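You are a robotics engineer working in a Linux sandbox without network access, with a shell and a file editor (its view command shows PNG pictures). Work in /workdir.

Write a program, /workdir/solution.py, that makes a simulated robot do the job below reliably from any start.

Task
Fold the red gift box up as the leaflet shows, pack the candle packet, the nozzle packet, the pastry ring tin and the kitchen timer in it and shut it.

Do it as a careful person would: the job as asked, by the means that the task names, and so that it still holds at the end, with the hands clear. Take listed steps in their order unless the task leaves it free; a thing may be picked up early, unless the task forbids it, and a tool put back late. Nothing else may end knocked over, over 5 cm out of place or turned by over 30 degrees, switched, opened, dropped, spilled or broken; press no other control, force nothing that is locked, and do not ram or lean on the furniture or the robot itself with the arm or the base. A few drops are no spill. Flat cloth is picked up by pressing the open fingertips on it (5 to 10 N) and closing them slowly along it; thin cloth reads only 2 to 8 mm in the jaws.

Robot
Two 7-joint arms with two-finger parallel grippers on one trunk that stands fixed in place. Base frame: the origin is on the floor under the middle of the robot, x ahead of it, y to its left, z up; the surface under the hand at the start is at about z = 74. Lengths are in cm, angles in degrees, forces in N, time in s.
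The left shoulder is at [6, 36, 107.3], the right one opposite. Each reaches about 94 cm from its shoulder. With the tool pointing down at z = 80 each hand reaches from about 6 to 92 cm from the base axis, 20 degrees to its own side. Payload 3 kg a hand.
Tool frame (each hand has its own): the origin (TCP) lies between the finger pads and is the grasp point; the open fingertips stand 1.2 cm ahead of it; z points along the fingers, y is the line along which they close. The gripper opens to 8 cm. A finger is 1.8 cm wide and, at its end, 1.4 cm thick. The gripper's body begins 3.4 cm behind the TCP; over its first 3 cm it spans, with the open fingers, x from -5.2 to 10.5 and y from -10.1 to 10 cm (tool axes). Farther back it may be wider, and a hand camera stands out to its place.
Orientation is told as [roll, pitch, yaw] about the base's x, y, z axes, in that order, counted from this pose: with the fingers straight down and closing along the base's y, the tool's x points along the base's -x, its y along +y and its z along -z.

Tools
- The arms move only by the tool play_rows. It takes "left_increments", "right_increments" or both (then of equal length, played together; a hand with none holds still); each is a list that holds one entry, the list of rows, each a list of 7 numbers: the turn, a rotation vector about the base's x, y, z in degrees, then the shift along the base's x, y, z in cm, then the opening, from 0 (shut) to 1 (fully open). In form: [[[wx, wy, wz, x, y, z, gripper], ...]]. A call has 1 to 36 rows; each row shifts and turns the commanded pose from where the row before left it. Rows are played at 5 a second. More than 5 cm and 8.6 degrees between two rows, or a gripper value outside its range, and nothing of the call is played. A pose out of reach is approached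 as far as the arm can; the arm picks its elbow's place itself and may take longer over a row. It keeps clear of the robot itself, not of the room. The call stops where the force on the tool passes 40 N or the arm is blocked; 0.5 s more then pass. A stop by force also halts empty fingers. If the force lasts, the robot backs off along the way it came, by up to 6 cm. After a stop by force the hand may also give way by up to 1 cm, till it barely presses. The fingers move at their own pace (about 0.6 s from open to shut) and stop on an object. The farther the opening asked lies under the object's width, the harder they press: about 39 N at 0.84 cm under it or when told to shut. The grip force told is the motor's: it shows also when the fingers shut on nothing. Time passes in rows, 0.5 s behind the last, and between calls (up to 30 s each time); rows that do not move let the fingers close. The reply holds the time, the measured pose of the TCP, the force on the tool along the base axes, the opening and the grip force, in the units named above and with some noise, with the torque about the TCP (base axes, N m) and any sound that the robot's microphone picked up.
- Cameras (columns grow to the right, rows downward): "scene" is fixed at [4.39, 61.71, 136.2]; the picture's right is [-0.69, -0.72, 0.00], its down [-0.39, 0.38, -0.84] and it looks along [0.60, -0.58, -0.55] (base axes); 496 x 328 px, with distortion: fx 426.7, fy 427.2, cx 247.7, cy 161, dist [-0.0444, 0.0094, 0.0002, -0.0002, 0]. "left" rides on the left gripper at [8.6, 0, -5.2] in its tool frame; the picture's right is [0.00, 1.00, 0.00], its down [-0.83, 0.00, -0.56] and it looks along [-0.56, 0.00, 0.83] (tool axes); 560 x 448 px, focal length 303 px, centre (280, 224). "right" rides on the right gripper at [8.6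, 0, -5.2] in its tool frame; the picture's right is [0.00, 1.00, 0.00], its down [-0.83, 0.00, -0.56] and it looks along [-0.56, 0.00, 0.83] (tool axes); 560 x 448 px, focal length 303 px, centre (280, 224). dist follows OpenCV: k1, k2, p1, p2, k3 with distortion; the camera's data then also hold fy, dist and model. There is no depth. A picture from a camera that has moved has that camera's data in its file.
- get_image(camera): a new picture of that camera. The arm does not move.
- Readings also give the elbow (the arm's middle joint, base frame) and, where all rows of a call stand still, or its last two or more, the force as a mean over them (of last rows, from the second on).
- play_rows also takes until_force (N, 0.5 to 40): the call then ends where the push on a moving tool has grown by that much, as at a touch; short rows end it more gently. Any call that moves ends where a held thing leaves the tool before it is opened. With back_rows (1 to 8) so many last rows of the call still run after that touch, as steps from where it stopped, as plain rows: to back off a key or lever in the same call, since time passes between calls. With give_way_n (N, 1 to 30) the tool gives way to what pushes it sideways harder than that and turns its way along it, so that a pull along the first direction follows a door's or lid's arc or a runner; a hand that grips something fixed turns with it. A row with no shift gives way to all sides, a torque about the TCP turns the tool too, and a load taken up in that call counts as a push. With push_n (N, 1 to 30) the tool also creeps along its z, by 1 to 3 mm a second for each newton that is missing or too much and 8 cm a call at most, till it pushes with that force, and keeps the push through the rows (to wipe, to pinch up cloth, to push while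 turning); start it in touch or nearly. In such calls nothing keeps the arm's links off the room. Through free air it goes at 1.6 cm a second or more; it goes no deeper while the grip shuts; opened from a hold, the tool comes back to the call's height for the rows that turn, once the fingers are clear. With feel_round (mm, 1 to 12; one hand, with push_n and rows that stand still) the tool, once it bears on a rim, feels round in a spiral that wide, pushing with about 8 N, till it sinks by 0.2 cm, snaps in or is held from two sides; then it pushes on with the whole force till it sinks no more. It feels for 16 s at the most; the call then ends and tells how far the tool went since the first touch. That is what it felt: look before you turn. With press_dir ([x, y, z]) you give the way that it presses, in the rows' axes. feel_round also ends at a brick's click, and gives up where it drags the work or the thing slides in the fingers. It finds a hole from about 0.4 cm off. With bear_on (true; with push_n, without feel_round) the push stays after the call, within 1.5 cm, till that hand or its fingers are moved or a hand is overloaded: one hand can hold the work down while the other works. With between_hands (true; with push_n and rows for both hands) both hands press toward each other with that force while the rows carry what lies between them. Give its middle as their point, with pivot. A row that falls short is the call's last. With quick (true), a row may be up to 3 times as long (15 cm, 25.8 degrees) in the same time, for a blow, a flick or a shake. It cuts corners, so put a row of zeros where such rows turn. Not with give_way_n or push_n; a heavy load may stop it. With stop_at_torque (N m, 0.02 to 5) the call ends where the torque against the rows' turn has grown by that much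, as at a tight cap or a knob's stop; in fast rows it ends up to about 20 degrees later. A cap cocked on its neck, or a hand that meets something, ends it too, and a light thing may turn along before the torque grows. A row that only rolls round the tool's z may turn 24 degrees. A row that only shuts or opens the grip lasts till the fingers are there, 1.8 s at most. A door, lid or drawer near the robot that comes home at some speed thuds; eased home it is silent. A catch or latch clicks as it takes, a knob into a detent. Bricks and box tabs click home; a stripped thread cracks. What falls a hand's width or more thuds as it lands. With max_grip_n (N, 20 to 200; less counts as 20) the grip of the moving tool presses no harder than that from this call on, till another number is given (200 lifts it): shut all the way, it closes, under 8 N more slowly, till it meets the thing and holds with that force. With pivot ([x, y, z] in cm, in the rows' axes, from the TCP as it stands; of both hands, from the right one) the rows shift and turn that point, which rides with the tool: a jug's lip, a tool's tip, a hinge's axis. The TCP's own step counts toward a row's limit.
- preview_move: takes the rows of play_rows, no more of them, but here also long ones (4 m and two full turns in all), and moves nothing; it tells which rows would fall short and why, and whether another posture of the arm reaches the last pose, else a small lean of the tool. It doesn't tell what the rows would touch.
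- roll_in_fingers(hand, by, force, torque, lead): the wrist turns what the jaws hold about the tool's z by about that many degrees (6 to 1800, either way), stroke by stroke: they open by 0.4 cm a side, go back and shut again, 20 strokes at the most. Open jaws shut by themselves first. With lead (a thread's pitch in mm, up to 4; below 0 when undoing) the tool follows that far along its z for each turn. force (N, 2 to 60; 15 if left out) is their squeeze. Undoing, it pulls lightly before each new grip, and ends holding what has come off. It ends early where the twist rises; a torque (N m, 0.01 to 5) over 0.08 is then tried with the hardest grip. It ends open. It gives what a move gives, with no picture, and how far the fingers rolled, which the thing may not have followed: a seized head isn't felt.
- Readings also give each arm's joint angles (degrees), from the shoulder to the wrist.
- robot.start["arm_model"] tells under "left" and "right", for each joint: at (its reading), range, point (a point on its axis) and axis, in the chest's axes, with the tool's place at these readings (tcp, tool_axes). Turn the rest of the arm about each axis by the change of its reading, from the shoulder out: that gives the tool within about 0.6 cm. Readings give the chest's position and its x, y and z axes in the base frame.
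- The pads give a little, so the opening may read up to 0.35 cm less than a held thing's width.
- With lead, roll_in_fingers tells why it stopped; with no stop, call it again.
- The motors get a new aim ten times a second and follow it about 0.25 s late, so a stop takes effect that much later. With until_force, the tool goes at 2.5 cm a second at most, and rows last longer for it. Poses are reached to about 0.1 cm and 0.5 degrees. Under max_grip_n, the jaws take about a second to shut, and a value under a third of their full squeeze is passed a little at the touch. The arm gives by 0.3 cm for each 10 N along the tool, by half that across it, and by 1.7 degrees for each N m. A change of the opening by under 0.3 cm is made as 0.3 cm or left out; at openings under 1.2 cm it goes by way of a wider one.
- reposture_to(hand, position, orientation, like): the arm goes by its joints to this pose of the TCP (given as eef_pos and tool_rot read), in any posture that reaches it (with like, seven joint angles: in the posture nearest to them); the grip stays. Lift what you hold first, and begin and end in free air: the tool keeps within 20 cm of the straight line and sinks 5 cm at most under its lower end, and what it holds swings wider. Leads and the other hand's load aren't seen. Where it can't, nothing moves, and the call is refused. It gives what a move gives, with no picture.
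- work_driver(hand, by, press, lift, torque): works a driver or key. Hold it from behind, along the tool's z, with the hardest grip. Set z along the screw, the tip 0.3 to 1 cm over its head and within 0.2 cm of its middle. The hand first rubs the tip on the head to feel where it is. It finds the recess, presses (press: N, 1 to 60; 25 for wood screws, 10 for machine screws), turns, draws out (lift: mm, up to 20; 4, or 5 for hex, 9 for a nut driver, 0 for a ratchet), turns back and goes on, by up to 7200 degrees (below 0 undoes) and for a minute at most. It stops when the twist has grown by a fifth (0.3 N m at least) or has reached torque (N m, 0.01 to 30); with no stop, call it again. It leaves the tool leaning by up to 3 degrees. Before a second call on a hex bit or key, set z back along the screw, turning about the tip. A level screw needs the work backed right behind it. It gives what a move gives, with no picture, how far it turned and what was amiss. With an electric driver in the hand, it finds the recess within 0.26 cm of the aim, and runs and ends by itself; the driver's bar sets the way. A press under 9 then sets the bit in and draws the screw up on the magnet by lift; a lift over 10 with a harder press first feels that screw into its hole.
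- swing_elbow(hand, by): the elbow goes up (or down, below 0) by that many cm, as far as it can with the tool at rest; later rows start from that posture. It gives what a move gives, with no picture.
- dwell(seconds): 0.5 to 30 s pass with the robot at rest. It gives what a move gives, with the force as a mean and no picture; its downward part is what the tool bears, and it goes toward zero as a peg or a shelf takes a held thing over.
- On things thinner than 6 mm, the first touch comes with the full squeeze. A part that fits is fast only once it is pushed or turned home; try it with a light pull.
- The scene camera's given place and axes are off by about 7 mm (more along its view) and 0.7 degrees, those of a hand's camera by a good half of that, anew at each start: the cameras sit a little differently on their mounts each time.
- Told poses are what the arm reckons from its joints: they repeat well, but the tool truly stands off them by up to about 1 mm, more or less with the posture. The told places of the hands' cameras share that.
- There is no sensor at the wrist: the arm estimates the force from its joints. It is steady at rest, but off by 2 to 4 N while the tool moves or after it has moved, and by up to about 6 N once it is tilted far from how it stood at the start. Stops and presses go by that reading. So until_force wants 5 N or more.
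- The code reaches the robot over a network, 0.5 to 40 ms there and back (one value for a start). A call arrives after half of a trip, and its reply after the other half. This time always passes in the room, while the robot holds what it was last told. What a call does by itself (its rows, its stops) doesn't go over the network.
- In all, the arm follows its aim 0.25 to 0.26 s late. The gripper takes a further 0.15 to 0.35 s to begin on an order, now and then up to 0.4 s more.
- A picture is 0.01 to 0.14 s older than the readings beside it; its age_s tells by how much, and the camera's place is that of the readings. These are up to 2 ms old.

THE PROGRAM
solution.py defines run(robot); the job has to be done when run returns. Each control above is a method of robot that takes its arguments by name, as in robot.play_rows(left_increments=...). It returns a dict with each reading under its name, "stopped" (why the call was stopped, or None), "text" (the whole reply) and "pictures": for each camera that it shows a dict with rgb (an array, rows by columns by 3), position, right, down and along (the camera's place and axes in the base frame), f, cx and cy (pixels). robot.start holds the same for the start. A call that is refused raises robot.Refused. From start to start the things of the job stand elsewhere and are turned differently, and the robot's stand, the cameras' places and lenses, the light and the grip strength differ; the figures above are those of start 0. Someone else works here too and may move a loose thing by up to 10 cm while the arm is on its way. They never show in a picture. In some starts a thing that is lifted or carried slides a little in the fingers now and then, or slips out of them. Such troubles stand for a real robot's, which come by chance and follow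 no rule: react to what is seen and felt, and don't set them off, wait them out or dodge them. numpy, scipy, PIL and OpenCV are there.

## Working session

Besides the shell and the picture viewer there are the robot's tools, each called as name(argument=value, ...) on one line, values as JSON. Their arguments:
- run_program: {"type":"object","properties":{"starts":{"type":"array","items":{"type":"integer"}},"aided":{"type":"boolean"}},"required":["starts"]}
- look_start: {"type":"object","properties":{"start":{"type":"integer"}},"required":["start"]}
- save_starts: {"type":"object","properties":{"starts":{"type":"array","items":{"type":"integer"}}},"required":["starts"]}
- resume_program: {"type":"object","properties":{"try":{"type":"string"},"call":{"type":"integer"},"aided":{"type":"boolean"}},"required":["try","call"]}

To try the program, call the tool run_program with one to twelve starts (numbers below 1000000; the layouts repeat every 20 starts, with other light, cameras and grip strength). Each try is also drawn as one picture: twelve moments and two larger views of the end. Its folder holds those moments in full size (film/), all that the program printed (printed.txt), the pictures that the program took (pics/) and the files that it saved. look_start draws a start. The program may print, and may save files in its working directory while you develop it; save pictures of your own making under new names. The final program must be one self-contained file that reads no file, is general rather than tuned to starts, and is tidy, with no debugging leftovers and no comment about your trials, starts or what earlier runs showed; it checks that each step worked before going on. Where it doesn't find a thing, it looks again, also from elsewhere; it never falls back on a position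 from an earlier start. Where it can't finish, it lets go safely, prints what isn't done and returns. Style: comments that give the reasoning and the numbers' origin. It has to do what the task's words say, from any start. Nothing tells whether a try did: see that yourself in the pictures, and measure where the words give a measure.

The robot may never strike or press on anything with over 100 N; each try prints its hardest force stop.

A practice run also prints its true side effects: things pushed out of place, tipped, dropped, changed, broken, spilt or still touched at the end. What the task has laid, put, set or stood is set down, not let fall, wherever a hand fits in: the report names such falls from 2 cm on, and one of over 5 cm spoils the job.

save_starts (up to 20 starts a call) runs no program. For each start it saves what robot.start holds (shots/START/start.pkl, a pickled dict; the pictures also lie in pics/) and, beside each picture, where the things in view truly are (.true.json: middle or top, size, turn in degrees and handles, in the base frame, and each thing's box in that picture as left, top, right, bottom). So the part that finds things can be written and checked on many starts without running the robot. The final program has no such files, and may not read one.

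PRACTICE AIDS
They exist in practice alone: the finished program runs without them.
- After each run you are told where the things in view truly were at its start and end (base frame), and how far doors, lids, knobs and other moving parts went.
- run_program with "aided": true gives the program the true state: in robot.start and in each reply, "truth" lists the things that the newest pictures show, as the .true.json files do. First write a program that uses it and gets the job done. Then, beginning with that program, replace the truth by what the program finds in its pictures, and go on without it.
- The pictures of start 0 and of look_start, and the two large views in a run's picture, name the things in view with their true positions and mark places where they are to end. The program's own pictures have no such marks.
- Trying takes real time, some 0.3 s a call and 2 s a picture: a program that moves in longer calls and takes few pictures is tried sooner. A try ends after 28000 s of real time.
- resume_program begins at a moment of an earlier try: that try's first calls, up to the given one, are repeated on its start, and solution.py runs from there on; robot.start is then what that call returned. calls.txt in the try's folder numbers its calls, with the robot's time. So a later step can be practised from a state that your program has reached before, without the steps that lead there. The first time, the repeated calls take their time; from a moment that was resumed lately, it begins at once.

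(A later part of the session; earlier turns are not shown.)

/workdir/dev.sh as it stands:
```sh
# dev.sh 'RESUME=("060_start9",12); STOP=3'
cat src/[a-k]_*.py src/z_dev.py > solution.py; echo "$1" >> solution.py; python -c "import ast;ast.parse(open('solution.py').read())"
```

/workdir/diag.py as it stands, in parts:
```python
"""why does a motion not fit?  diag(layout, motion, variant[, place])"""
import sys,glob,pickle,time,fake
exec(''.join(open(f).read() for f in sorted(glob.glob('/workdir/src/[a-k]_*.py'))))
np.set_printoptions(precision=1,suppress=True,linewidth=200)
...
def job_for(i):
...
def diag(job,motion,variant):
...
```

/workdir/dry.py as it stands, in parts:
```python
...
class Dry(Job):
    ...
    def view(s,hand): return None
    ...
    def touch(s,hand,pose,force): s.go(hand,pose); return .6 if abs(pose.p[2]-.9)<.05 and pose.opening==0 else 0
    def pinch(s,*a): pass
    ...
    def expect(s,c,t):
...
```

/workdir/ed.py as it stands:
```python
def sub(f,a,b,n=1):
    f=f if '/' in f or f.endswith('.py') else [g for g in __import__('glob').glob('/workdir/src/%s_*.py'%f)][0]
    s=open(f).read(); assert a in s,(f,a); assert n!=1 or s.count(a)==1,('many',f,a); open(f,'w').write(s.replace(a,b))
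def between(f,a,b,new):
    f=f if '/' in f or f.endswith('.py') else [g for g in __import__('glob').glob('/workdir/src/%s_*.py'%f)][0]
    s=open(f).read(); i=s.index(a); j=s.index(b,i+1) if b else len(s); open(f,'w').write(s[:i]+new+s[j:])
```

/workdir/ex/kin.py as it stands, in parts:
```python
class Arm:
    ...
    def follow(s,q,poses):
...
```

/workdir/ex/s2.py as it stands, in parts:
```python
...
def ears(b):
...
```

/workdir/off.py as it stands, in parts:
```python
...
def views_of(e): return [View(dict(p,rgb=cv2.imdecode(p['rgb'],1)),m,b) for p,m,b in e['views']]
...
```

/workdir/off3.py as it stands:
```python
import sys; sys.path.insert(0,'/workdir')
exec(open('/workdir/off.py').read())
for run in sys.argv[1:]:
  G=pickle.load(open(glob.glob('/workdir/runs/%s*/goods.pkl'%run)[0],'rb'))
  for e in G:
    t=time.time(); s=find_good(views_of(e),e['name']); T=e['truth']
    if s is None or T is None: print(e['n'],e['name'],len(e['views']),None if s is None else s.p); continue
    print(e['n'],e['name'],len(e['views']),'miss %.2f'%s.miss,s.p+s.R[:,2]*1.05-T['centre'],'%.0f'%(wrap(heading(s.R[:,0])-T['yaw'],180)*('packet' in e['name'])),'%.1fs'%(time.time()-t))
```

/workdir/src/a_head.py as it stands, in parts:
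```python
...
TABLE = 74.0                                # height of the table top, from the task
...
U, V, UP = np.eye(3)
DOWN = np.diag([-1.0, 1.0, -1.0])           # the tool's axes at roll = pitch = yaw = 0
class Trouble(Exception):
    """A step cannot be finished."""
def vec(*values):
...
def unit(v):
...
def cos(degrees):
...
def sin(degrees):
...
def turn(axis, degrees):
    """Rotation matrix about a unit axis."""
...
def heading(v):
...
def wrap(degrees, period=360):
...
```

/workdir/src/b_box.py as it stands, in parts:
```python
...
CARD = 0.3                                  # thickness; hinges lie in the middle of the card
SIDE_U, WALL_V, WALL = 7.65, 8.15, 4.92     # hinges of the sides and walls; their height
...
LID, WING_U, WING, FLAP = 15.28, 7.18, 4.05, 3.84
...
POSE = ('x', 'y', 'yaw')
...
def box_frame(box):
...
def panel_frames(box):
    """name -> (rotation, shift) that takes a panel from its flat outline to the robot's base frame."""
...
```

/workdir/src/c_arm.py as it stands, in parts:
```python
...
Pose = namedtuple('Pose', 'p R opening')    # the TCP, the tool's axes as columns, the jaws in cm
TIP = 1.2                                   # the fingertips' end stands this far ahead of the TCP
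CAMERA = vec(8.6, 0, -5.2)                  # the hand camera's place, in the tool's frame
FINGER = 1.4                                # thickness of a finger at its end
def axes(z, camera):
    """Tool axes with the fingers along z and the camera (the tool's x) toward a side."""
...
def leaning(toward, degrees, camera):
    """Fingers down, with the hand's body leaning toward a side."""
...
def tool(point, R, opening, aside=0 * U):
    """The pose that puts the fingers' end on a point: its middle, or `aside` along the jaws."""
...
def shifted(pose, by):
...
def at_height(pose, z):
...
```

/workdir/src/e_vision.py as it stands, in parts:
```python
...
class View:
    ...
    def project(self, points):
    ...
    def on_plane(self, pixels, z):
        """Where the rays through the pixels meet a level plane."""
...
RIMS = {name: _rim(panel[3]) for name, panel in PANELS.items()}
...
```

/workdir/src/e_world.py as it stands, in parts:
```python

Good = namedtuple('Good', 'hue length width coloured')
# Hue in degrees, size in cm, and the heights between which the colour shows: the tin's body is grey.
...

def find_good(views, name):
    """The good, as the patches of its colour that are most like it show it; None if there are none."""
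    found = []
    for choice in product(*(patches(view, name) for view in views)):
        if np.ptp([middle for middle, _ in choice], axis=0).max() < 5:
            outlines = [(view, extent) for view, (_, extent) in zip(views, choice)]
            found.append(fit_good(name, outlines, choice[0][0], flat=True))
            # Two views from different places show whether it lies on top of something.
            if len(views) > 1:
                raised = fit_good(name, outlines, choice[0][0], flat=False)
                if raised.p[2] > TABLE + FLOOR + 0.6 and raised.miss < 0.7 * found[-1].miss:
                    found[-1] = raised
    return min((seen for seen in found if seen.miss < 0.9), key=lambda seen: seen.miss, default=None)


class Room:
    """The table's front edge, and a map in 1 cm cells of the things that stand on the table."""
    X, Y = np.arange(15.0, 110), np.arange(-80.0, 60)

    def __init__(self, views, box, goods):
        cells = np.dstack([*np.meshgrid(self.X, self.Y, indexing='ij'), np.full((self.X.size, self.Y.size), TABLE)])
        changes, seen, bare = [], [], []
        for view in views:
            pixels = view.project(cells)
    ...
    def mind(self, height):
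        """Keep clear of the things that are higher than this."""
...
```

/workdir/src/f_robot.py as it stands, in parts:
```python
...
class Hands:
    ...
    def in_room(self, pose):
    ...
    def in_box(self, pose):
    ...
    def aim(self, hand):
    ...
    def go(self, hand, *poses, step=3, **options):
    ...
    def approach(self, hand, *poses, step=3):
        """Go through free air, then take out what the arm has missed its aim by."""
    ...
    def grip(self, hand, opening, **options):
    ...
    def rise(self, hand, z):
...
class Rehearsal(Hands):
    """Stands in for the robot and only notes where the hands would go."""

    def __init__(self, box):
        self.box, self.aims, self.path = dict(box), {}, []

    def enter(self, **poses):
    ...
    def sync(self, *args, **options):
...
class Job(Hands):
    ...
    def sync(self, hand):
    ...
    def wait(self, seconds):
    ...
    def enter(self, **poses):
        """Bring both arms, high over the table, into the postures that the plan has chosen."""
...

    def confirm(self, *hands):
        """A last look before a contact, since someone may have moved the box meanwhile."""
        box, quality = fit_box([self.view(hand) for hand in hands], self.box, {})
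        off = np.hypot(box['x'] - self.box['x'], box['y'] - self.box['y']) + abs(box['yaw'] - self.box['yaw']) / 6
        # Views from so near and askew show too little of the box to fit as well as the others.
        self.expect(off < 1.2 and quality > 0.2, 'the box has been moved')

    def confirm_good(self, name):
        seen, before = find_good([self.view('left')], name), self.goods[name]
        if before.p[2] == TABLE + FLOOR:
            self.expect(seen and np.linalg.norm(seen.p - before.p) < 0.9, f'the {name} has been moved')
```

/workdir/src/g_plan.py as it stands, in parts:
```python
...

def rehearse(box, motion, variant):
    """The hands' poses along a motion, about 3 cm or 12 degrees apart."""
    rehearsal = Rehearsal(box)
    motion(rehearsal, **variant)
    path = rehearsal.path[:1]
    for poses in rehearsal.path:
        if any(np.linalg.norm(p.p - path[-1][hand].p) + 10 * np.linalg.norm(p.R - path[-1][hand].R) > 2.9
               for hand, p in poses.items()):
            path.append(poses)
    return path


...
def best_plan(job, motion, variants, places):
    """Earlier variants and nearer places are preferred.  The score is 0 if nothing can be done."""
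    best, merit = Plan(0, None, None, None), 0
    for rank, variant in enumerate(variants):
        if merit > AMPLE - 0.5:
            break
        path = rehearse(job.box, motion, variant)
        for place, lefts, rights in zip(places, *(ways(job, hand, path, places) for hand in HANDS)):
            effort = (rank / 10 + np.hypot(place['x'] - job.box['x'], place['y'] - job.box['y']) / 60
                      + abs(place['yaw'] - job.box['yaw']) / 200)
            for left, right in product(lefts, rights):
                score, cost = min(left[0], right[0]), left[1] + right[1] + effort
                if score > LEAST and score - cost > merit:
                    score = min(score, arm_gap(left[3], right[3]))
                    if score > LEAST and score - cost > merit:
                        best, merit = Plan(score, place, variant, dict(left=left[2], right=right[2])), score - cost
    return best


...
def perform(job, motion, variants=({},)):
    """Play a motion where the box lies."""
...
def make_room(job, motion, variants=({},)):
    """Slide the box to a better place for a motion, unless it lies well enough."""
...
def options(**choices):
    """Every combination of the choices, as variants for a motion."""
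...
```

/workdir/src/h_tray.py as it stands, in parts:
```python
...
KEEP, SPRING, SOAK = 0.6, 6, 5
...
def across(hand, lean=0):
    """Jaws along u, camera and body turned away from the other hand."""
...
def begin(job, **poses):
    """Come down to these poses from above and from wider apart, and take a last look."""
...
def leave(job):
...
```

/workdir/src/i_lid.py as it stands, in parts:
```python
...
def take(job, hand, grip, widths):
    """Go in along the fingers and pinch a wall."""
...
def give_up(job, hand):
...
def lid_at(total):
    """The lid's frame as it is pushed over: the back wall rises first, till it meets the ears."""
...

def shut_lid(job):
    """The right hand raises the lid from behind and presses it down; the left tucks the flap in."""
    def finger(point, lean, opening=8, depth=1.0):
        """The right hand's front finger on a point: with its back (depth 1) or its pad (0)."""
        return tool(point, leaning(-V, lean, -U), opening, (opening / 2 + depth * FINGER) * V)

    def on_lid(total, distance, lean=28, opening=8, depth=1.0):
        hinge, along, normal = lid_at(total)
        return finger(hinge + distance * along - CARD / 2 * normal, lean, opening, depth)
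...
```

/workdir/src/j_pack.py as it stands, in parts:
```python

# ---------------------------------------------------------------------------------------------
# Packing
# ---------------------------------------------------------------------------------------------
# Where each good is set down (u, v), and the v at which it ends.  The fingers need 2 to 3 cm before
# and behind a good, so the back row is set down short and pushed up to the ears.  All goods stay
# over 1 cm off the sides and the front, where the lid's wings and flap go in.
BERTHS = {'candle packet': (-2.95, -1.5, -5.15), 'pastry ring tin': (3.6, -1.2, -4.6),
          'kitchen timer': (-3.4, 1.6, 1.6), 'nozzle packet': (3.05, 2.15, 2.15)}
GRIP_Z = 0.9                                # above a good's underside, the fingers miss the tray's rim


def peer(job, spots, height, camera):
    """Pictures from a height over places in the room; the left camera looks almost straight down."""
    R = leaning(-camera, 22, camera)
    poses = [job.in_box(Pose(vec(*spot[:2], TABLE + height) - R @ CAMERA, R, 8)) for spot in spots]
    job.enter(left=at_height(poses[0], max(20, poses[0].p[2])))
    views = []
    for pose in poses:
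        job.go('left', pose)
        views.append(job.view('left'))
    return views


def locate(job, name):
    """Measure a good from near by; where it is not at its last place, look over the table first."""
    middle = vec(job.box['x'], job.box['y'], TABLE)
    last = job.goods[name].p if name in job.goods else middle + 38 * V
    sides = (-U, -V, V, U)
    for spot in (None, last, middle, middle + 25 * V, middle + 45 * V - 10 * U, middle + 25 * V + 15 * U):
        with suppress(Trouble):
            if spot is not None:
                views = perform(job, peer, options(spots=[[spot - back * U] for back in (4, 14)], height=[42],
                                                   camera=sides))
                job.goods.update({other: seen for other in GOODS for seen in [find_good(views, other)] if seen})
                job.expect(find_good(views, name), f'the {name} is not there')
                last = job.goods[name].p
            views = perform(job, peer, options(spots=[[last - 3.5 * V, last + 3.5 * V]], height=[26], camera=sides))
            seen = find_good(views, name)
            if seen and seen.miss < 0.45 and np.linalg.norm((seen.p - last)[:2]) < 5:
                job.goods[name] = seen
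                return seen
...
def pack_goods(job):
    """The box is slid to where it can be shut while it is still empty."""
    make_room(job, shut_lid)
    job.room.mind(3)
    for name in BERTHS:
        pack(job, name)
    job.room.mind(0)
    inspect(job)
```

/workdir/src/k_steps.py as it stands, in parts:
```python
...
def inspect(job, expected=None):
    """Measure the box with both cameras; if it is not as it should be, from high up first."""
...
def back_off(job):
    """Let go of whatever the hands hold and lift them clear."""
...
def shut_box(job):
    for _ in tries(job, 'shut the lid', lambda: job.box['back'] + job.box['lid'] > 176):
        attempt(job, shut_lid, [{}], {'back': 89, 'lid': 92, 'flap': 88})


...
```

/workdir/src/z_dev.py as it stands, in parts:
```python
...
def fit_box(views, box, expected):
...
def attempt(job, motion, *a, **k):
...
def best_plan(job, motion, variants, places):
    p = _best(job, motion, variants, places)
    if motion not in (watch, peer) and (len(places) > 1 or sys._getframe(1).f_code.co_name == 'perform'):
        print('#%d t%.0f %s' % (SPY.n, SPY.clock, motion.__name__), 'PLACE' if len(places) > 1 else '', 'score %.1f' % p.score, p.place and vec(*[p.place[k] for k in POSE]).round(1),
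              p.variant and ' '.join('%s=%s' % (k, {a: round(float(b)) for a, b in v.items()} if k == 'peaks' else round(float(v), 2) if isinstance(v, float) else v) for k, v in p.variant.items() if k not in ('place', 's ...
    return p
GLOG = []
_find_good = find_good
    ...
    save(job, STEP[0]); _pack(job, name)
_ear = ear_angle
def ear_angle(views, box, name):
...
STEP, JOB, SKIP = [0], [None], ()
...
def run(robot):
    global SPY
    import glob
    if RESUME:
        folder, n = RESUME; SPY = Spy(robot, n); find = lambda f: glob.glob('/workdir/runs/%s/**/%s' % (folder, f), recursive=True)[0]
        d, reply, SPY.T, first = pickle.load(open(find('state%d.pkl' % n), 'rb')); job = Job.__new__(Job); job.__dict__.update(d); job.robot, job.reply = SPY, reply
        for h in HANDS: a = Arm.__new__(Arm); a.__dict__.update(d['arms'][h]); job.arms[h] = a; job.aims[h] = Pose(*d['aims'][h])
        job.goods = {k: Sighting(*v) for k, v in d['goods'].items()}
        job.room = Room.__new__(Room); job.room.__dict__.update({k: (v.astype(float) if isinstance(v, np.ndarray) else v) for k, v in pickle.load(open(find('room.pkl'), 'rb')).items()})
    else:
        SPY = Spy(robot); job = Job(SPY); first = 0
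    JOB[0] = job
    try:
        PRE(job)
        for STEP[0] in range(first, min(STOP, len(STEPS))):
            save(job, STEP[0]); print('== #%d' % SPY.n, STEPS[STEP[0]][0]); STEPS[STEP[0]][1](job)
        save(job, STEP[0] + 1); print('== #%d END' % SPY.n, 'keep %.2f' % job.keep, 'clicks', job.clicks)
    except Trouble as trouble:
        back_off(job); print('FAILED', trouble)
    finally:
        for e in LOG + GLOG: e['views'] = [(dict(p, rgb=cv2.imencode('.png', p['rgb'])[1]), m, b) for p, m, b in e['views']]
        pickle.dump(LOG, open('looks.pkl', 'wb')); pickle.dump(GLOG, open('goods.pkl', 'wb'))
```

View /workdir/v/a.png

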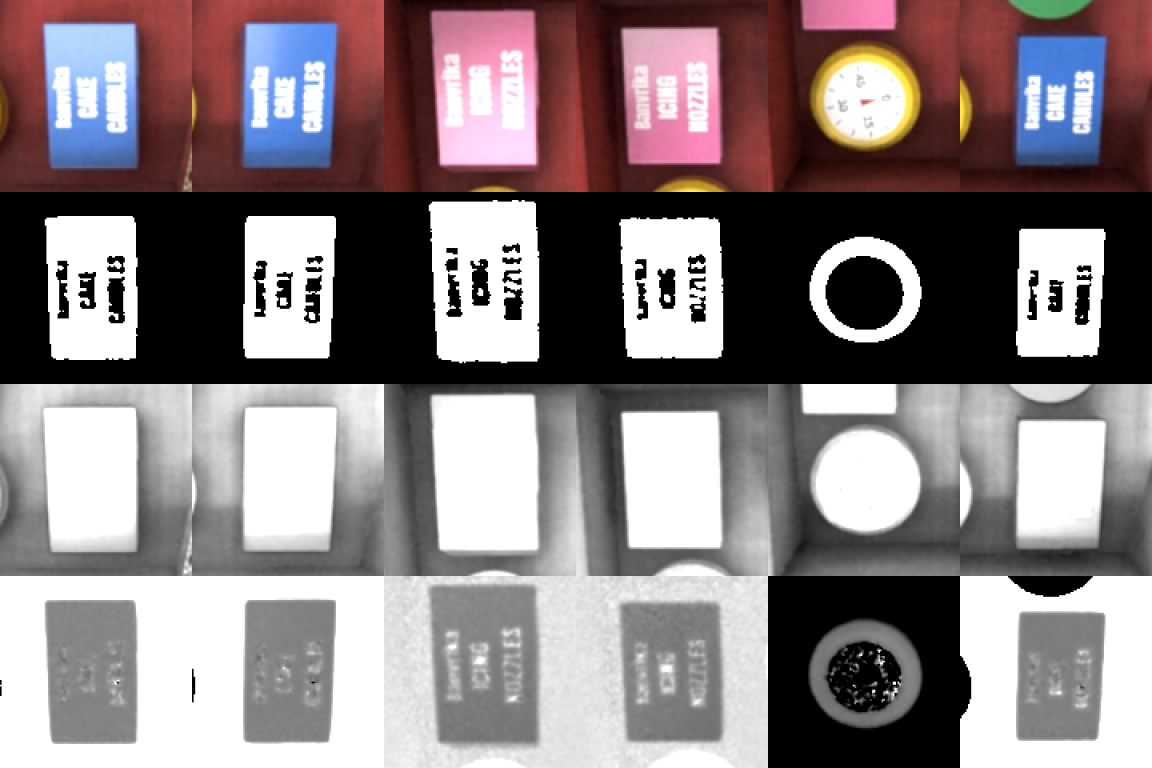

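```bash
cd /workdir && python - <<'E'
from ed import *
W='/workdir/src/e_world.py'
between(W,'Good = namedtuple(','class Room:','''Good = namedtuple('Good', 'hue length width bare')
# Hue in degrees, size in cm, and the height up to which the colour does not show: the tin's body is grey.
GOODS = {'candle packet': Good(218, 6.6, 4.2, 0), 'nozzle packet': Good(337, 6.2, 4.4, 0),
         'pastry ring tin': Good(130, 5.3, 5.3, 1.4), 'kitchen timer': Good(46, 5.5, 5.5, 0)}
THICK = 2.1                                 # all four are as high as this, to a millimetre
FLOOR = 0.35                                # the tray's floor and the box's lie this high
Sighting = namedtuple('Sighting', 'p R miss')       # a good's middle, its axes, the fit's miss in cm
COMPASS = np.c_[cos(np.arange(0, 360, 15)), sin(np.arange(0, 360, 15))]


def is_round(name):
    return GOODS[name].length == GOODS[name].width


def corners(name, p, R, bottom=0):
    """A good's top outline, and its outline at a height above its underside."""
    good = GOODS[name]
    shape = COMPASS if is_round(name) else np.array([(1, 1), (-1, 1), (-1, -1), (1, -1)])
    outline = shape * (good.length / 2, good.width / 2)
    return np.vstack([np.c_[outline, np.full(len(shape), z - THICK / 2)] for z in (THICK, bottom)]) @ R.T + p


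def patches(view, name):
    """For each patch of the good's colour and about its size: its place and its extent in pixels."""
    hue, saturation, value = cv2.cvtColor(view.rgb, cv2.COLOR_RGB2HSV).transpose(2, 0, 1)
    # The higher saturation parts a good from a tinted table; the lower one takes in a lamp's glare.
    for least in (0.3, 0.12):
        mask = ((np.abs(wrap(hue - GOODS[name].hue)) < 13) & (saturation > least) & (value > 30)).astype(np.uint8)
        mask = cv2.morphologyEx(cv2.medianBlur(mask, 3), cv2.MORPH_CLOSE, np.ones((5, 5), np.uint8))
        for contour in cv2.findContours(mask, cv2.RETR_EXTERNAL, cv2.CHAIN_APPROX_NONE)[0]:
            pixels = contour[:, 0].astype(float)
            middle = view.on_plane(pixels.mean(0), TABLE + FLOOR + THICK / 2)
            scale = ((middle - view.place) @ view.axes[:, 2]) / view.focus
            if 2.5 < np.ptp(pixels, axis=0).max() * scale < 12 and cv2.contourArea(contour) * scale ** 2 > 3:
                yield middle, (pixels @ COMPASS.T).max(0) + 0.5


def fit_good(name, outlines, middle, tilts=((),)):
    """The pose that fits the good to its patch's extent in each view: level, or from these tilts on.

    The unknowns are x, y, yaw, the patch's bleed in pixels, the rise over the floor and two tilts.
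    """
    def pose(x):
        x = np.r_[x, 0, 0]
        return (vec(x[0], x[1], TABLE + FLOOR + THICK / 2 + x[4]),
                turn(UP, x[2]) @ turn(U, x[5]) @ turn(V, x[6]))

    def misses(x):
        p, R = pose(x)
        points = corners(name, p, R, GOODS[name].bare)
        return np.concatenate([((view.project(points) @ COMPASS.T).max(0) + x[3] - extent)
                               * ((p - view.place) @ view.axes[:, 2]) / view.focus for view, extent in outlines]
                              + [(0.1 * x[3], (0.1 if len(outlines) > 1 else 5) * x[4])])

    yaws = (0, 90) if is_round(name) else (0, 45, 90, 135)
    best = min((least_squares(misses, (*middle[:2], yaw, 0, 0, *tilt), x_scale='jac', max_nfev=25)
                for yaw, tilt in product(yaws, tilts)), key=lambda fit: fit.cost)
    return Sighting(*pose(best.x), np.sqrt(np.mean(best.fun ** 2)))


def find_good(views, name, may_tilt=False):
    """The good, as the patches of its colour that are most like it show it; None if there are none."""
    choices = [([(view, extent) for view, (_, extent) in zip(views, choice)], choice[0][0])
               for choice in product(*(patches(view, name) for view in views))
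               if np.ptp([middle for middle, _ in choice], axis=0).max() < 5]
    if not choices:
        return None
    seen, choice = min(((fit_good(name, *choice), choice) for choice in choices), key=lambda fit: fit[0].miss)
    # A level good fits to about 0.05 cm.  After a slip it may lean on something or stand on edge.
    if may_tilt and (seen.miss > 0.09 or seen.p[2] > TABLE + FLOOR + THICK / 2 + 0.3):
        tilted = fit_good(name, *choice, tilts=((30, 0), (-30, 0), (0, 30), (0, -30), (80, 0), (-80, 0), (0, 80)))
        if tilted.miss < 0.65 * seen.miss:
            seen = tilted
    return seen if seen.miss < 0.9 else None


''')
between('f','    def confirm_good(',None,'''    def confirm_good(self, name):
        seen = find_good([self.view('left')], name)
        # One view takes the good to lie on the floor, so it errs by about as much as it is raised.
        leeway = 0.8 + abs(self.goods[name].p[2] - TABLE - FLOOR - THICK / 2)
        self.expect(seen and np.linalg.norm((seen.p - self.goods[name].p)[:2]) < leeway, f'the {name} has been moved')
''')
open('src/j_pack.py','w').write('''

# ---------------------------------------------------------------------------------------------
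# Packing
# ---------------------------------------------------------------------------------------------
# The goods lie in two lanes and two rows, with a packet and a round good in each lane and each row.
# They keep within LANE of the middle, 0.8 cm clear of where the lid's wings come down.  The fingers
# need 2 to 3 cm before and behind a good, so the back row is set down short and pushed up to the ears.
LANE, REAR, FINGER_GAP = 6.25, -7.25, 1.95
GRIP_Z = 0.9                                # above a good's underside, the fingers miss the tray's rim
# The hand as boxes in the tool's frame: x from, x to, |y| from, |y| to, height above the fingers' end.
FINGER_BOXES = vec((-0.9, 0.9, 0, 1.4, 0), (-0.9, 0.9, 0, 2.0, 2.2), (-0.9, 0.9, 0, 2.6, 3.2))
BODY_BOXES = vec((-2.3, 2.3, 0, 10, 4.6), (-5.2, 0, 0, 1.6, 5.4), (0, 10.5, 0, 2, 6))


def berth(name, packed):
    """The u of a good's lane, the v at which it is set down and the v at which it ends."""
    good, in_back_row = GOODS[name], len(packed) < 2
    u = (LANE - good.length / 2) * (1 if is_round(name) == in_back_row else -1)
    if in_back_row:
        return u, -3.6 + good.width / 2, REAR + good.width / 2
    behind = next(other for other in packed if is_round(other) != is_round(name))
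    v = REAR + GOODS[behind].width + FINGER_GAP + good.width / 2
    return u, v, v


def peer(job, spots, height, camera):
    """Pictures from a height over places in the room; the left camera looks almost straight down."""
    R = leaning(-camera, 22, camera)
    poses = [job.in_box(Pose(vec(*spot[:2], TABLE + height) - R @ CAMERA, R, 8)) for spot in spots]
    job.enter(left=at_height(poses[0], max(20, poses[0].p[2])))
    views = []
    for pose in poses:
        job.go('left', pose)
        views.append(job.view('left'))
    return views


def look_at(job, spots, height):
    """Take pictures, and note all goods that they show whole."""
    views = perform(job, peer, options(spots=[spots], height=[height], camera=(-U, -V, V, U)))
    job.goods.update({name: seen for name in GOODS for seen in [find_good(views, name)] if seen and seen.miss < 0.3})
    return views


def locate(job, name):
    """Measure a good from near by; where it is not at its last place, look over the table first."""
    middle = box_frame(job.box)[1]
    last = job.goods[name].p if name in job.goods else middle + 38 * V
    for spot in (None, last - 6 * U, middle, middle + 22 * V, middle + 45 * V - 8 * U, middle + 25 * V + 15 * U):
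        with suppress(Trouble):
            if spot is not None:
                seen = find_good(look_at(job, [spot], 42), name)
                job.expect(seen, f'the {name} is not there')
                last = seen.p
            # From straighter above and from the front, the walls hide nothing of a good in the box.
            for _ in range(2):
                views = look_at(job, [last - 2 * V, last + 8 * V], 26)
                seen = find_good(views, name, may_tilt=True)
                job.expect(seen, f'the {name} is not there')
                if seen.miss < 0.4 and np.linalg.norm((seen.p - last)[:2]) < 4:
                    job.goods[name] = seen
                    return views
                last = seen.p
    raise Trouble(f'the {name} is not to be found')


def obstacles(job, name):
    """Points on the box, the other goods and the floor round a good."""
    points = [RIMS[panel][0] @ R.T + t for panel, (R, t) in panel_frames(job.box).items() if panel != 'base']
    for other in job.goods.keys() - {name}:
        top = np.split(corners(other, *job.goods[other][:2]), 2)[0]
        rim = np.vstack(np.linspace(top, np.roll(top, 1, 0), 2 if is_round(other) else 12))
        points += list(np.linspace(rim, job.goods[other].p + THICK / 2 * UP, 5))
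    around = np.mgrid[-12:13, -12:13].reshape(2, -1).T + job.goods[name].p[:2]
    return np.vstack(points + [np.c_[around, np.full(len(around), TABLE + FLOOR)]])


def hand_room(pose, points):
    """Least distance of the points from the hand, and from the way by which it comes in."""
    x, y, z = ((points - pose.p) @ pose.R).T[..., None]
    boxes = np.vstack([FINGER_BOXES + vec(0, 0, 0.5, 0.5, 0) * pose.opening, BODY_BOXES]).T
    return np.linalg.norm(np.maximum([np.maximum(boxes[0] - x, x - boxes[1]),
                                      np.maximum(boxes[2] - abs(y), abs(y) - boxes[3]),
                                      boxes[4] - (TIP - z)], 0), axis=0).min()


def grips(job, name):
    """Ways to take a good, the best first, as (pose, width, whether it can go to its berth that way)."""
    good, (p, R, _) = GOODS[name], job.goods[name]
    normal = R[:, 2] * np.sign(R[2, 2])
    spins = range(0, 180, 15) if is_round(name) else (0, 90)
    jaws = [(R @ turn(UP, spin) @ V, good.length if spin else good.width) for spin in spins] + [(normal, THICK)]
    lowest = TABLE + GRIP_Z + np.clip(p[2] - THICK / 2 - TABLE, 0, FLOOR)
    points, choices = obstacles(job, name), []
    for (y, width), up, way, slack in product(jaws, (normal, UP), (1, -1), (2, 0.7)):
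        z = (up @ y) * y - up
        if z[2] < -cos(50):
            z = unit(z)
            pose = tool(p + z * min(0.8, (lowest - p[2]) / z[2]), np.c_[np.cross(way * y, z), way * y, z],
                        min(width + slack, 8))
            direct = width == good.width and -z @ normal > cos(10)
            # Chance breaks ties, so that a grip which has failed is not repeated for ever.
            merit = (min(hand_room(pose, points), 0.7) + 0.3 * direct + slack / 20 - pose.R[0, 0] / 20 - z[2] / 2
                     + job.random.uniform(0, 0.08))
            choices.append((merit, (job.in_box(pose), width, direct)))
    return [grip for _, grip in sorted(choices, key=lambda choice: -choice[0])[:8]]


def free_spot(job, name):
    """A place before the box (u, v) to lay a good down flat and take it anew."""
    def room(spot):
        place = job.in_room(Pose(vec(*spot, 1), DOWN, 0)).p
        others = [np.linalg.norm(place - seen.p) - 3 for other, seen in job.goods.items() if other != name]
        return min(job.room.distance(place[None])[0], place[0] - job.room.edge, spot[1] - WALL_V, *others)

    return max(product(range(-4, 13, 2), range(13, 24, 2)), key=room)


def carry(job, name, grip, place, spot, camera):
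    """Take a good and set it down: at its place in the box, or else at a free spot on the table."""
    pose, width, direct = grip
    seen = job.in_box(Pose(*job.goods[name][:2], 0))
    R = axes(-UP, camera * U)
    if not direct:
        # The hand leans so as to bring the good nearer to level; it drops flat from there.
        normal = pose.R.T @ seen.R[:, 2]
        R = R @ turn(V, np.clip(wrap(heading((normal[2], normal[0])), 180), -35, 35) * -1)
    held = (corners(name, *seen[:2]) - pose.p) @ pose.R @ R.T
    floor = FLOOR if direct else 0
    down = Pose(vec(*(place if direct else spot), floor - held[:, 2].min()) - held.mean(0) * (1, 1, 0), R, 0)

    job.enter(left=at_height(pose, 20))
    job.go('left', shifted(pose, -7 * pose.R[:, 2]))
    job.confirm_good(name)
    job.approach('left', shifted(pose, -2.6 * pose.R[:, 2]))
    job.expect(job.touch('left', pose, 8) < 0.5, f'the fingers do not get round the {name}')
    job.pinch('left', (width - 0.6, width + 0.3), 20)
    # It stays as low as the other goods allow, and rises only to cross the wall.
    way = [shifted(pose._replace(opening=0), 3 * UP)]
    distance = np.linalg.norm(pose.p[:2])
    if distance > 16:                       # the front wall's corner, a good and a finger make 16 cm
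        way.append(down._replace(p=way[0].p * (16 / distance, 16 / distance, 1)))
    if direct or distance < 16:
        over_wall = max(down.p[2] - floor + WALL + 1.4, way[0].p[2])
        way += [at_height(way[-1], over_wall), at_height(down, over_wall)]
    job.go('left', *way, shifted(down, 2.8 * UP), step=2.5)
    job.sync('left')
    job.expect(job.touch('left', shifted(down, -0.5 * UP), 6) < 2, f'the {name} has come down on something')
    job.grip('left', job.width('left') + 0.7)
    job.rise('left', 16)
    return job.in_room(shifted(down, held.mean(0))).p, direct


def push_back(job, name, start, end, camera):
    """The back of the shut fingers pushes a good of the back row up to its place."""
    def before(v, z):
        return tool((start[0], v + GOODS[name].width / 2, z), axes(-UP, camera * U), 0, -FINGER * V)

    job.enter(left=before(start[1] + 0.6, 19))
    job.approach('left', before(start[1] + 0.6, 3))
    job.expect(job.touch('left', before(start[1] + 0.6, 1.2), 8) < 0.5, f'there is no room before the {name}')
    job.go('left', before(end, 1.2), before(end + 0.4, 1.2), before(end + 0.4, 6), step=0.7)
    job.rise('left', 16)
    return job.in_room(before(end - GOODS[name].width / 2, 0)).p


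def pack(job, name, packed):
    """Bring a good to its berth and see that it lies there; returns False after a mishap."""
    u, v, end = berth(name, packed)
    set_down = False
    for _ in range(5):
        views = locate(job, name)
        if set_down:
            job.follow(views)
        seen = job.goods[name]
        (at_u, at_v, z), R, _ = job.in_box(Pose(seen.p, seen.R, 0))
        askew = 0 if is_round(name) else abs(wrap(heading(R[:, 0]), 180))
        in_lane = (set_down and z < FLOOR + THICK / 2 + 0.5 and abs(R[2, 2]) > cos(10) and abs(at_u - u) < 0.45
                   and askew < 8 and end - 0.6 < at_v < v + 0.8)
        if in_lane and at_v < end + (0.35 if end < v else 0.8):
            return True
        try:
            if in_lane:
                place = perform(job, push_back, options(name=[name], start=[(at_u, at_v)], end=[end], camera=(-1, 1)))
            else:
                place, set_down = perform(job, carry, options(name=[name], grip=grips(job, name), place=[(u, v)],
                                                              spot=[free_spot(job, name)], camera=(-1, 1)))
            job.goods[name] = seen._replace(p=place)
        except Trouble as trouble:
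            print(f'packing the {name}: {trouble}')
            recover(job, name)
            return False
    return False


def recover(job, name):
    """Set down what the hand still holds, and look where the good and the box have got to."""
    job.sync('left')
    pose = job.aim('left')
    if pose.opening == 0:
        job.goods[name] = job.goods[name]._replace(p=job.aims['left'].p)
        if job.width('left') > THICK - 0.5:
            with suppress(Trouble):
                job.touch('left', at_height(pose, GRIP_Z + TIP - 0.5), 6)
    back_off(job)
    inspect(job)
    look_at(job, [job.goods[name].p - 6 * U], 42)


def pack_goods(job):
    """The box is slid to where it can be shut while it is still empty."""
    def ease(name):
        # Near goods come first, and those whose way to the box leads over no other one.
        start = job.goods[name].p
        way = np.linspace(start, box_frame(job.box)[1], 30)[:, :2]
        gaps = [np.linalg.norm(way - job.goods[other].p[:2], axis=1).min() for other in waiting if other != name]
        distance = np.linalg.norm(way[-1] - way[0])
        return min(gaps + [7]) - distance / 8 + (50 if distance < 14 else -2 * mishaps[name])

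    make_room(job, shut_lid)
    for name in GOODS.keys() - job.goods.keys():
        locate(job, name)
    job.room.mind(3)
    packed, waiting, mishaps = [], list(GOODS), dict.fromkeys(GOODS, 0)
    while waiting:
        # The second good of a row is of the other shape than the first.
        name = max((name for name in waiting if len(packed) % 2 == 0 or is_round(name) != is_round(packed[-1])), key=ease)
        if pack(job, name, packed):
            packed.append(name)
            waiting.remove(name)
        else:
            mishaps[name] += 1
            job.expect(mishaps[name] < 8, f'could not pack the {name}')
    job.room.mind(0)
    inspect(job)
''')
sub('f','''    def confirm(self, *hands):''','''    def follow(self, views):
        """Take the box's place from views that were made for something else, if they show it well."""
        box, quality = fit_box(views, self.box, {})
        if quality > 0.7:
            self.box.update({key: box[key] for key in POSE})

    def confirm(self, *hands):''')
sub('g','''    def __init__(self, box):''','''XX''') if 0 else None
sub('f','''    def __init__(self, box):
        self.box, self.aims, self.path = dict(box), {}, []''','''    def __init__(self, job):
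        self.box, self.goods, self.aims, self.path = dict(job.box), job.goods, {}, []''')
sub('g','''def rehearse(box, motion, variant):''','''def rehearse(job, motion, variant):''')
sub('g','''Rehearsal(box)''','''Rehearsal(job)''')
sub('g','''rehearse(job.box, motion, variant)''','''rehearse(job, motion, variant)''')
# ---- lid
between('i','def shut_lid(job):',None,'''def shut_lid(job, lean):
    """The right hand raises the lid from behind and presses it down; the left tucks the flap in."""
    def finger(point, slant, opening=8, depth=1.0):
        """The right hand's front finger on a point: with its back (depth 1) or its pad (0)."""
        return tool(point, leaning(-V, slant, -U), opening, (opening / 2 + depth * FINGER) * V)

    def on_lid(total, distance, slant=28, opening=8, depth=1.0):
        hinge, along, normal = lid_at(total)
        return finger(hinge + distance * along - CARD / 2 * normal, slant, opening, depth)

    def lifting(total):
        if total > 60:
            return on_lid(total, LID - 1.5, 30, np.interp(total, (70, 110), (0, 8)))
        pose = on_lid(total, LID, 30, 0)    # the lid's end rides on the slanting finger
        return shifted(pose, np.interp(total, (34, 55), (0.7, 1.5)) * pose.R[:, 2])

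    def on_ridge(total, slant=0):
        """Pressing straight down on the flap's hinge, so that the box does not slide."""
        hinge, along, _ = lid_at(total)
        return finger(hinge + LID * along + CARD / 2 * UP, slant, depth=0.5)

    def backing(gape):
        """The front finger on the lid, `gape` degrees from shut, and the rear one behind the back wall."""
        reach = 8 * cos(28) - 0.2
        return finger((0, -WALL_V + reach, 5.23 + reach * np.tan(np.radians(gape))), 28, depth=0)

    def fence(v, z, slant):
        """The corner of the left fingers' end that is nearest to the box."""
        pose = tool((0, v, z), across('left', slant), 3)
        return shifted(pose, 0.9 * pose.R[:, 0])

    # While the lid is pushed over, the left fingers stand before the front wall, below the flap's way.
    stop = fence(WALL_V + 0.2, 3.2, 42)
    total = job.box['back'] + job.box['lid']
    if job.box['lid'] < 25:
        hold = tool((-SIDE_U, 3.5, 3.2), across('left', 35), 3)
        behind = shifted(lifting(total), -5 * V)
        begin(job, left=shifted(hold, -14 * hold.R[:, 2]), right=at_height(behind, max(behind.p[2], 18)))
        take(job, 'left', hold, (0.1, 0.7))
        job.approach('right', behind, shifted(lifting(total), -V))
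        job.go('right', *map(lifting, np.append(np.arange(total, 124, 4), 124)))
        job.go('right', on_lid(124, 14.5, 10), on_lid(124, 15.2, 0), on_ridge(124), step=0.7)
        give_up(job, 'left')
        job.approach('left', shifted(stop, vec(0, 5, 5)), shifted(stop, V))
        job.go('left', stop)
        # The wings enter the tray on the way to 143 degrees.  Then the finger slides back along the
        # lid, slanting so that it does not drag the box, and clears the flap for the left hand.
        job.go('right', *map(on_ridge, np.linspace(124, 143, 14)))
        job.go('right', *[on_ridge(143, slant) for slant in np.linspace(0, 29, 8)])
        job.go('right', on_lid(143, LID), on_lid(143, 8.9), step=0.5)
        job.go('right', *[on_lid(total, 8.9) for total in np.linspace(143, 152, 5)],
               *[on_lid(total, 7.5, depth=0) for total in np.linspace(152, 160, 5)], backing(18))
    else:
        # A lid that has been down before stands about upright, and a level push brings it over.
        behind = finger((0, -16, 8.5), 40, depth=0)
        begin(job, left=shifted(stop, vec(0, 8, 12)), right=shifted(behind, vec(0, -8, 10)))
        job.approach('left', shifted(stop, vec(0, 5, 5)), shifted(stop, V))
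        job.go('left', stop)
        job.approach('right', shifted(behind, -4 * V), behind)
        job.go('right', backing(18), step=0.6)
    # To clear the inner wall the flap has to be at 98 degrees when the lid is 15 degrees from shut.
    # The fingers' almost upright sides push it there; a push from above would only sink the lid.
    job.approach('left', shifted(stop, 4 * V), fence(13, 6.1, lean), fence(11, 6.1, lean))
    job.go('left', fence(6.6, 6.1, lean), step=0.35)
    try:
        job.expect(job.touch('right', backing(11.5), 10) < 0.3, 'the flap does not go in')
    except Trouble:
        job.go('right', shifted(job.aim('right'), vec(0, -3, 4)), step=1)
        raise
    job.go('left', fence(8.8, 6.3, lean), fence(12, 12, lean), step=1)
    job.touch('right', backing(-1), 25)
    job.wait(SOAK)
    job.go('right', shifted(job.aim('right'), vec(0, -2, 5)), step=1)
    leave(job)
''')
sub('j',"make_room(job, shut_lid)","make_room(job, shut_lid, options(lean=(10, 16)))")
sub('k',"attempt(job, shut_lid, [{}],","attempt(job, shut_lid, options(lean=(10, 16)),")
between('z','def find_good(views, name):','_ear = ear_angle','''def find_good(views, name, may_tilt=False):
    s = _find_good(views, name, may_tilt); T = SPY.T.get(name); who = sys._getframe(1).f_code.co_name
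    if may_tilt or who == 'confirm_good':
        GLOG.append(dict(n=SPY.n, name=name, views=[v.args for v in views], truth=T))
        if may_tilt or s is None or s.miss > .2: print('  #%d %s %s' % (SPY.n, who[:7], name[:6]), 'NONE' if s is None else 'miss %.2f' % s.miss + (' err %s yaw %.0f tilt %.0f/%s' % (s.p - T['centre'], wrap(heading(s.R[:, 0]) - T['yaw'], 180) * ('packet' in name), np.degrees(np.arccos(s.R[2, 2])), T.get('tilt')) if T else '') + ' at %s' % JOB[0].in_box(Pose(s.p, s.R, 0)).p)
    return s
_pack = pack
def pack(job, name, packed):
    if name in SKIP: return True
    return _pack(job, name, packed)
''')
sub('z',"if k not in ('place', 'seen', 'grip', 'start')))","if k not in ('place', 'seen', 'grip', 'start', 'spot')), p.variant['grip'][1:] if p.variant and 'grip' in p.variant else '')")
sub('z',"job.goods = {k: Sighting(*v) for k, v in d['goods'].items()}","job.goods = {k: Sighting(v[0] + UP * 1.05 * (v[0][2] < 74.6), *v[1:]) for k, v in d['goods'].items()}")
s=open('off3.py').read().replace("find_good(views_of(e),e['name'])","find_good(views_of(e),e['name'],len(e['views'])>1)").replace("s.p+s.R[:,2]*1.05-T['centre']","s.p-T['centre'],'tilt %.0f/%s'%(np.degrees(np.arccos(s.R[2,2])),T['tilt'])").replace("  for e in G:\n","  for e in [e for e in G if len(e['views'])>1]:\n")
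open('off3.py','w').write(s)
E
python off3.py 063 064; grep -n "rehearse\|Rehearsal" dry.py diag.py
```

```text
499 nozzle packet 2 miss 0.03 [ 0.03 -0.04 -0.24] tilt 0/0 -0 0.1s
520 nozzle packet 2 miss 0.03 [ 0.04  0.1  -0.09] tilt 0/0 0 0.1s
538 nozzle packet 2 miss 0.05 [-0.02 -0.   -0.04] tilt 0/0 -1 0.1s
546 candle packet 2 miss 0.03 [ 0.07 -0.01 -0.49] tilt 0/0 0 0.1s
567 candle packet 2 miss 0.05 [ 0.09 -0.05 -0.31] tilt 0/0 1 0.1s
575 pastry ring tin 2 miss 0.03 [-0.03  0.01 -0.15] tilt 0/0 -0 0.1s
585 pastry ring tin 2 miss 0.03 [-0.01 -0.05 -0.15] tilt 0/0 0 0.1s
606 pastry ring tin 2 miss 0.02 [ 0.01 -0.02 -0.15] tilt 0/0 -0 0.1s
621 pastry ring tin 2 miss 0.02 [ 0.01 -0.   -0.12] tilt 0/0 -0 0.1s
476 candle packet 2 miss 0.03 [ 0.05 -0.01 -0.26] tilt 0/0 0 0.1s
502 candle packet 2 miss 0.21 [-0.01 -0.66 -1.41] tilt 36/39 -3 0.3s
512 candle packet 2 miss 0.06 [ 0.01 -0.04 -0.16] tilt 41/39 -1 0.3s
534 candle packet 2 miss 0.04 [-0.01 -0.04 -0.18] tilt 43/39 -0 0.3s
556 candle packet 2 miss 0.06 [ 0.02 -0.02 -0.13] tilt 42/38 -1 0.3s
578 candle packet 2 miss 0.05 [ 0.02 -0.03 -0.26] tilt 43/37 1 0.4s
601 candle packet 2 miss 0.05 [-0.03 -0.07 -0.08] tilt 39/36 0 0.3s
624 candle packet 2 miss 0.05 [-0.06 -0.06 -0.22] tilt 36/32 1 0.3s
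647 candle packet 2 miss 0.09 [-0.04 -0.   -0.9 ] tilt 0/25 1 0.1s
669 candle packet 2 miss 0.04 [ 0.06 -0.02 -0.32] tilt 0/0 0 0.1s
691 candle packet 2 miss 0.04 [ 0.08 -0.01 -0.34] tilt 0/0 1 0.1s
713 candle packet 2 miss 0.04 [ 0.08 -0.04 -0.27] tilt 0/0 0 0.1s
734 candle packet 2 miss 0.04 [ 0.06  0.01 -0.23] tilt 0/0 0 0.1s
diag.py:9:    path=rehearse(job.box,motion,variant); W={h:ways(job,h,path,[job.box])[0] for h in HANDS}
```

```bash
cd /workdir && python - <<'E'
from ed import *
W='/workdir/src/e_world.py'
between(W,"    # A level good fits to about","    return seen if seen.miss","""    # A level good fits to about 0.04 cm.  After a slip it may lean on something or stand on edge.
    if may_tilt:
        tilted = fit_good(name, *choice, tilts=((30, 0), (-30, 0), (0, 30), (0, -30), (80, 0), (-80, 0), (0, 80)))
        if tilted.miss < min(0.65 * seen.miss, seen.miss - 0.025):
            seen = tilted
    # Heights are only good to half a centimetre, so a low good is taken to lie on the floor.
    if seen.p[2] < TABLE + LYING + 0.5 and seen.R[2, 2] > cos(6):
        seen = seen._replace(p=vec(*seen.p[:2], TABLE + LYING))
""")
sub(W,"Sighting = namedtuple(","LYING = FLOOR + THICK / 2                   # the height of a good's middle there\nSighting = namedtuple(")
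sub(W,"TABLE + FLOOR + THICK / 2","TABLE + LYING",2)
sub('f',"- TABLE - FLOOR - THICK / 2","- TABLE - LYING")
sub('j',"z < FLOOR + THICK / 2 + 0.5","z < LYING + 0.5")
sub('j',"    lowest = TABLE + GRIP_Z + np.clip(p[2] - THICK / 2 - TABLE, 0, FLOOR)\n","    lowest = TABLE + FLOOR + GRIP_Z\n")
sub('j',"np.clip(wrap(heading((normal[2], normal[0])), 180), -35, 35) * -1)","np.clip(wrap(heading((-normal[2], normal[0])), 180), -28, 35))")
sub('j',"for _ in range(5):\n        views","for _ in range(6):\n        views")
sub('j',"""    job.room.mind(0)
    inspect(job)
""","""    middle = box_frame(job.box)[1]
    look_at(job, [middle - 5 * V, middle + 5 * V], 30)
    for name, seen in job.goods.items():
        reach = np.abs(corners(name, *job.in_box(Pose(seen.p, seen.R, 0))[:2])).max(0)
        job.expect(np.all(reach < (SIDE_U, WALL_V, WALL)), f'the {name} does not lie in the box')
    job.room.mind(0)
    inspect(job)
""")
sub('diag.py','rehearse(job.box,','rehearse(job,')
E
cat dry.py; time python dry.py 9 2>&1 | tail -8
```

```text
"""dry run of the planner and all motions on the kinematic stand-in"""
import sys,glob,pickle,time,fake
exec(''.join(open(f).read() for f in sorted(glob.glob('/workdir/src/[a-k]_*.py'))))
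np.set_printoptions(precision=1,suppress=True,linewidth=200)
rooms=pickle.load(open('/workdir/ex/rooms.pkl','rb'))
class Dry(Job):
    def look(s,expected): s.box.update(expected)
    def view(s,hand): return None
    def confirm(s,*a): pass
    def touch(s,hand,pose,force): s.go(hand,pose); return .6 if abs(pose.p[2]-.9)<.05 and pose.opening==0 else 0
    def pinch(s,*a): pass
    def bear_on(s,*a): pass
    def expect(s,c,t):
        if 'free way' in t and sys._getframe(1).f_locals['gap']<1.5: print('      route',t[-10:],round(sys._getframe(1).f_locals['gap'],1),sys._getframe(3).f_code.co_name)
        Job.expect(s,c,t)
_best=best_plan; SV=[]
def best_plan(job,motion,variants,places):
    t=time.time(); p=_best(job,motion,variants,places)
    if motion is watch and p.variant and len(variants)>2: SV.append([i for i,v in enumerate(variants) if v is p.variant][0])
    if len(places)>1 or p.score<3 or motion is slide_box:
        print('  %-12s n=%d score %.1f'%(motion.__name__,len(places),p.score),p.place and vec(*[p.place[k] for k in POSE]),p.variant and {k:(round(float(v)) if isinstance(v,float) else v) for k,v in p.variant.items() if k not in('place','peaks','bite','peak','right')},'%.1fs'%(time.time()-t))
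    return p
def survey(job):
    d,b,G=rooms[I]; overview(job); job.room=Room.__new__(Room); job.room.__dict__.update(d); job.box=dict(b); perform(job,close_up); leave(job); inspect(job)
    print('== layout',I,vec(*[b[k] for k in POSE]),'edge',job.room.edge)
STEPS=(('s',survey),)+STEPS[1:6]+(('p',lambda job: make_room(job,shut_lid)),)+STEPS[7:]
RealJob=Job
for I in map(int,sys.argv[1:]):
    f=fake.Fake(I); job=Dry(f); t=time.time()
    try:
        for n,st in STEPS: st(job)
    except Trouble as e: print('FAILED',e)
    f.report(1.5,2); print('cpu %.0f'%(time.time()-t),SV); SV.clear()
                                                       ~~~~~~~~~^^^^^^^^^^^^^^
  File "<string>", line 964, in make_room
  File "/workdir/dry.py", line 18, in best_plan
    t=time.time(); p=_best(job,motion,variants,places)
                     ~~~~~^^^^^^^^^^^^^^^^^^^^^^^^^^^^
  File "<string>", line 927, in best_plan
  File "<string>", line 880, in rehearse
TypeError: shut_lid() missing 1 required positional argument: 'lean'
real	0m7.524s
user	0m7.572s
sys	0m0.124s
```

```bash
cd /workdir && sed -i 's/make_room(job,shut_lid)/make_room(job,shut_lid,options(lean=(10,16)))/; s/    def confirm(s,\*a): pass/    def confirm(s,*a): pass\n    goods={}/' dry.py && time python dry.py 9 7 11 13 17 2>&1 | grep -v "slide_box\|twist\|lift_\|stand_" | cut -c1-200; sh dev.sh 'RESUME=("062_start9",445); COUNT=2; PRE=lambda job: fold_back(job)
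shut_lid=traced(shut_lid,("back","lid","flap"),12)'
```

```text
== layout 9 [ 51.3 -20.3  -4.9] edge 40.0
calls 370 time 826
cpu 8 [1, 2, 1, 2, 1, 2, 2]
== layout 7 [ 51.1 -19.2 -29. ] edge 35.0
  fold_ears    n=1 score 2.6 [ 51.1 -19.2 -29. ] {'worker': 'left', 'lean': 20, 'tilt': 0} 0.2s
  fold_ears    n=52 score 4.0 [ 50. -22. -15.] {'worker': 'left', 'lean': 20, 'tilt': 0} 0.6s
  shut_lid     n=1 score 0.0 None None 0.1s
  shut_lid     n=95 score 4.0 [ 53. -22. -15.] {'lean': 10} 2.7s
calls 413 time 913
cpu 15 [1, 2, 2, 1, 2, 1, 2, 2, 1]
== layout 11 [ 55.  -35.5  10.5] edge 35.0
  shut_lid     n=1 score 0.0 None None 0.1s
  shut_lid     n=112 score 4.0 [ 56. -34. -15.] {'lean': 10} 2.9s
calls 435 time 952
cpu 19 [0, 2, 2, 2, 1, 2, 1, 1, 1, 0, 0]
== layout 13 [ 58.  -27.4  31.3] edge 45.0
  roll_tray    n=1 score 0.0 None None 0.3s
  roll_tray    n=91 score 4.0 [ 57. -26.  15.] {'lean': 20, 'camera': -1, 'hand': 'right'} 7.3s
  shut_lid     n=1 score 0.0 None None 0.1s
  shut_lid     n=107 score 4.0 [ 57. -34.   0.] {'lean': 10} 2.9s
calls 432 time 957
cpu 24 [0, 0, 2, 1, 2, 1, 1, 0, 0]
== layout 17 [ 52.1 -30.1 -14.4] edge 40.0
  shut_lid     n=1 score 0.0 None None 0.1s
  shut_lid     n=63 score 4.0 [ 55. -34. -15.] {'lean': 10} 2.0s
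calls 435 time 966
cpu 16 [1, 1, 2, 1, 2, 2, 1, 1, 2, 2]
real	1m22.727s
user	1m22.626s
sys	0m0.274s
```

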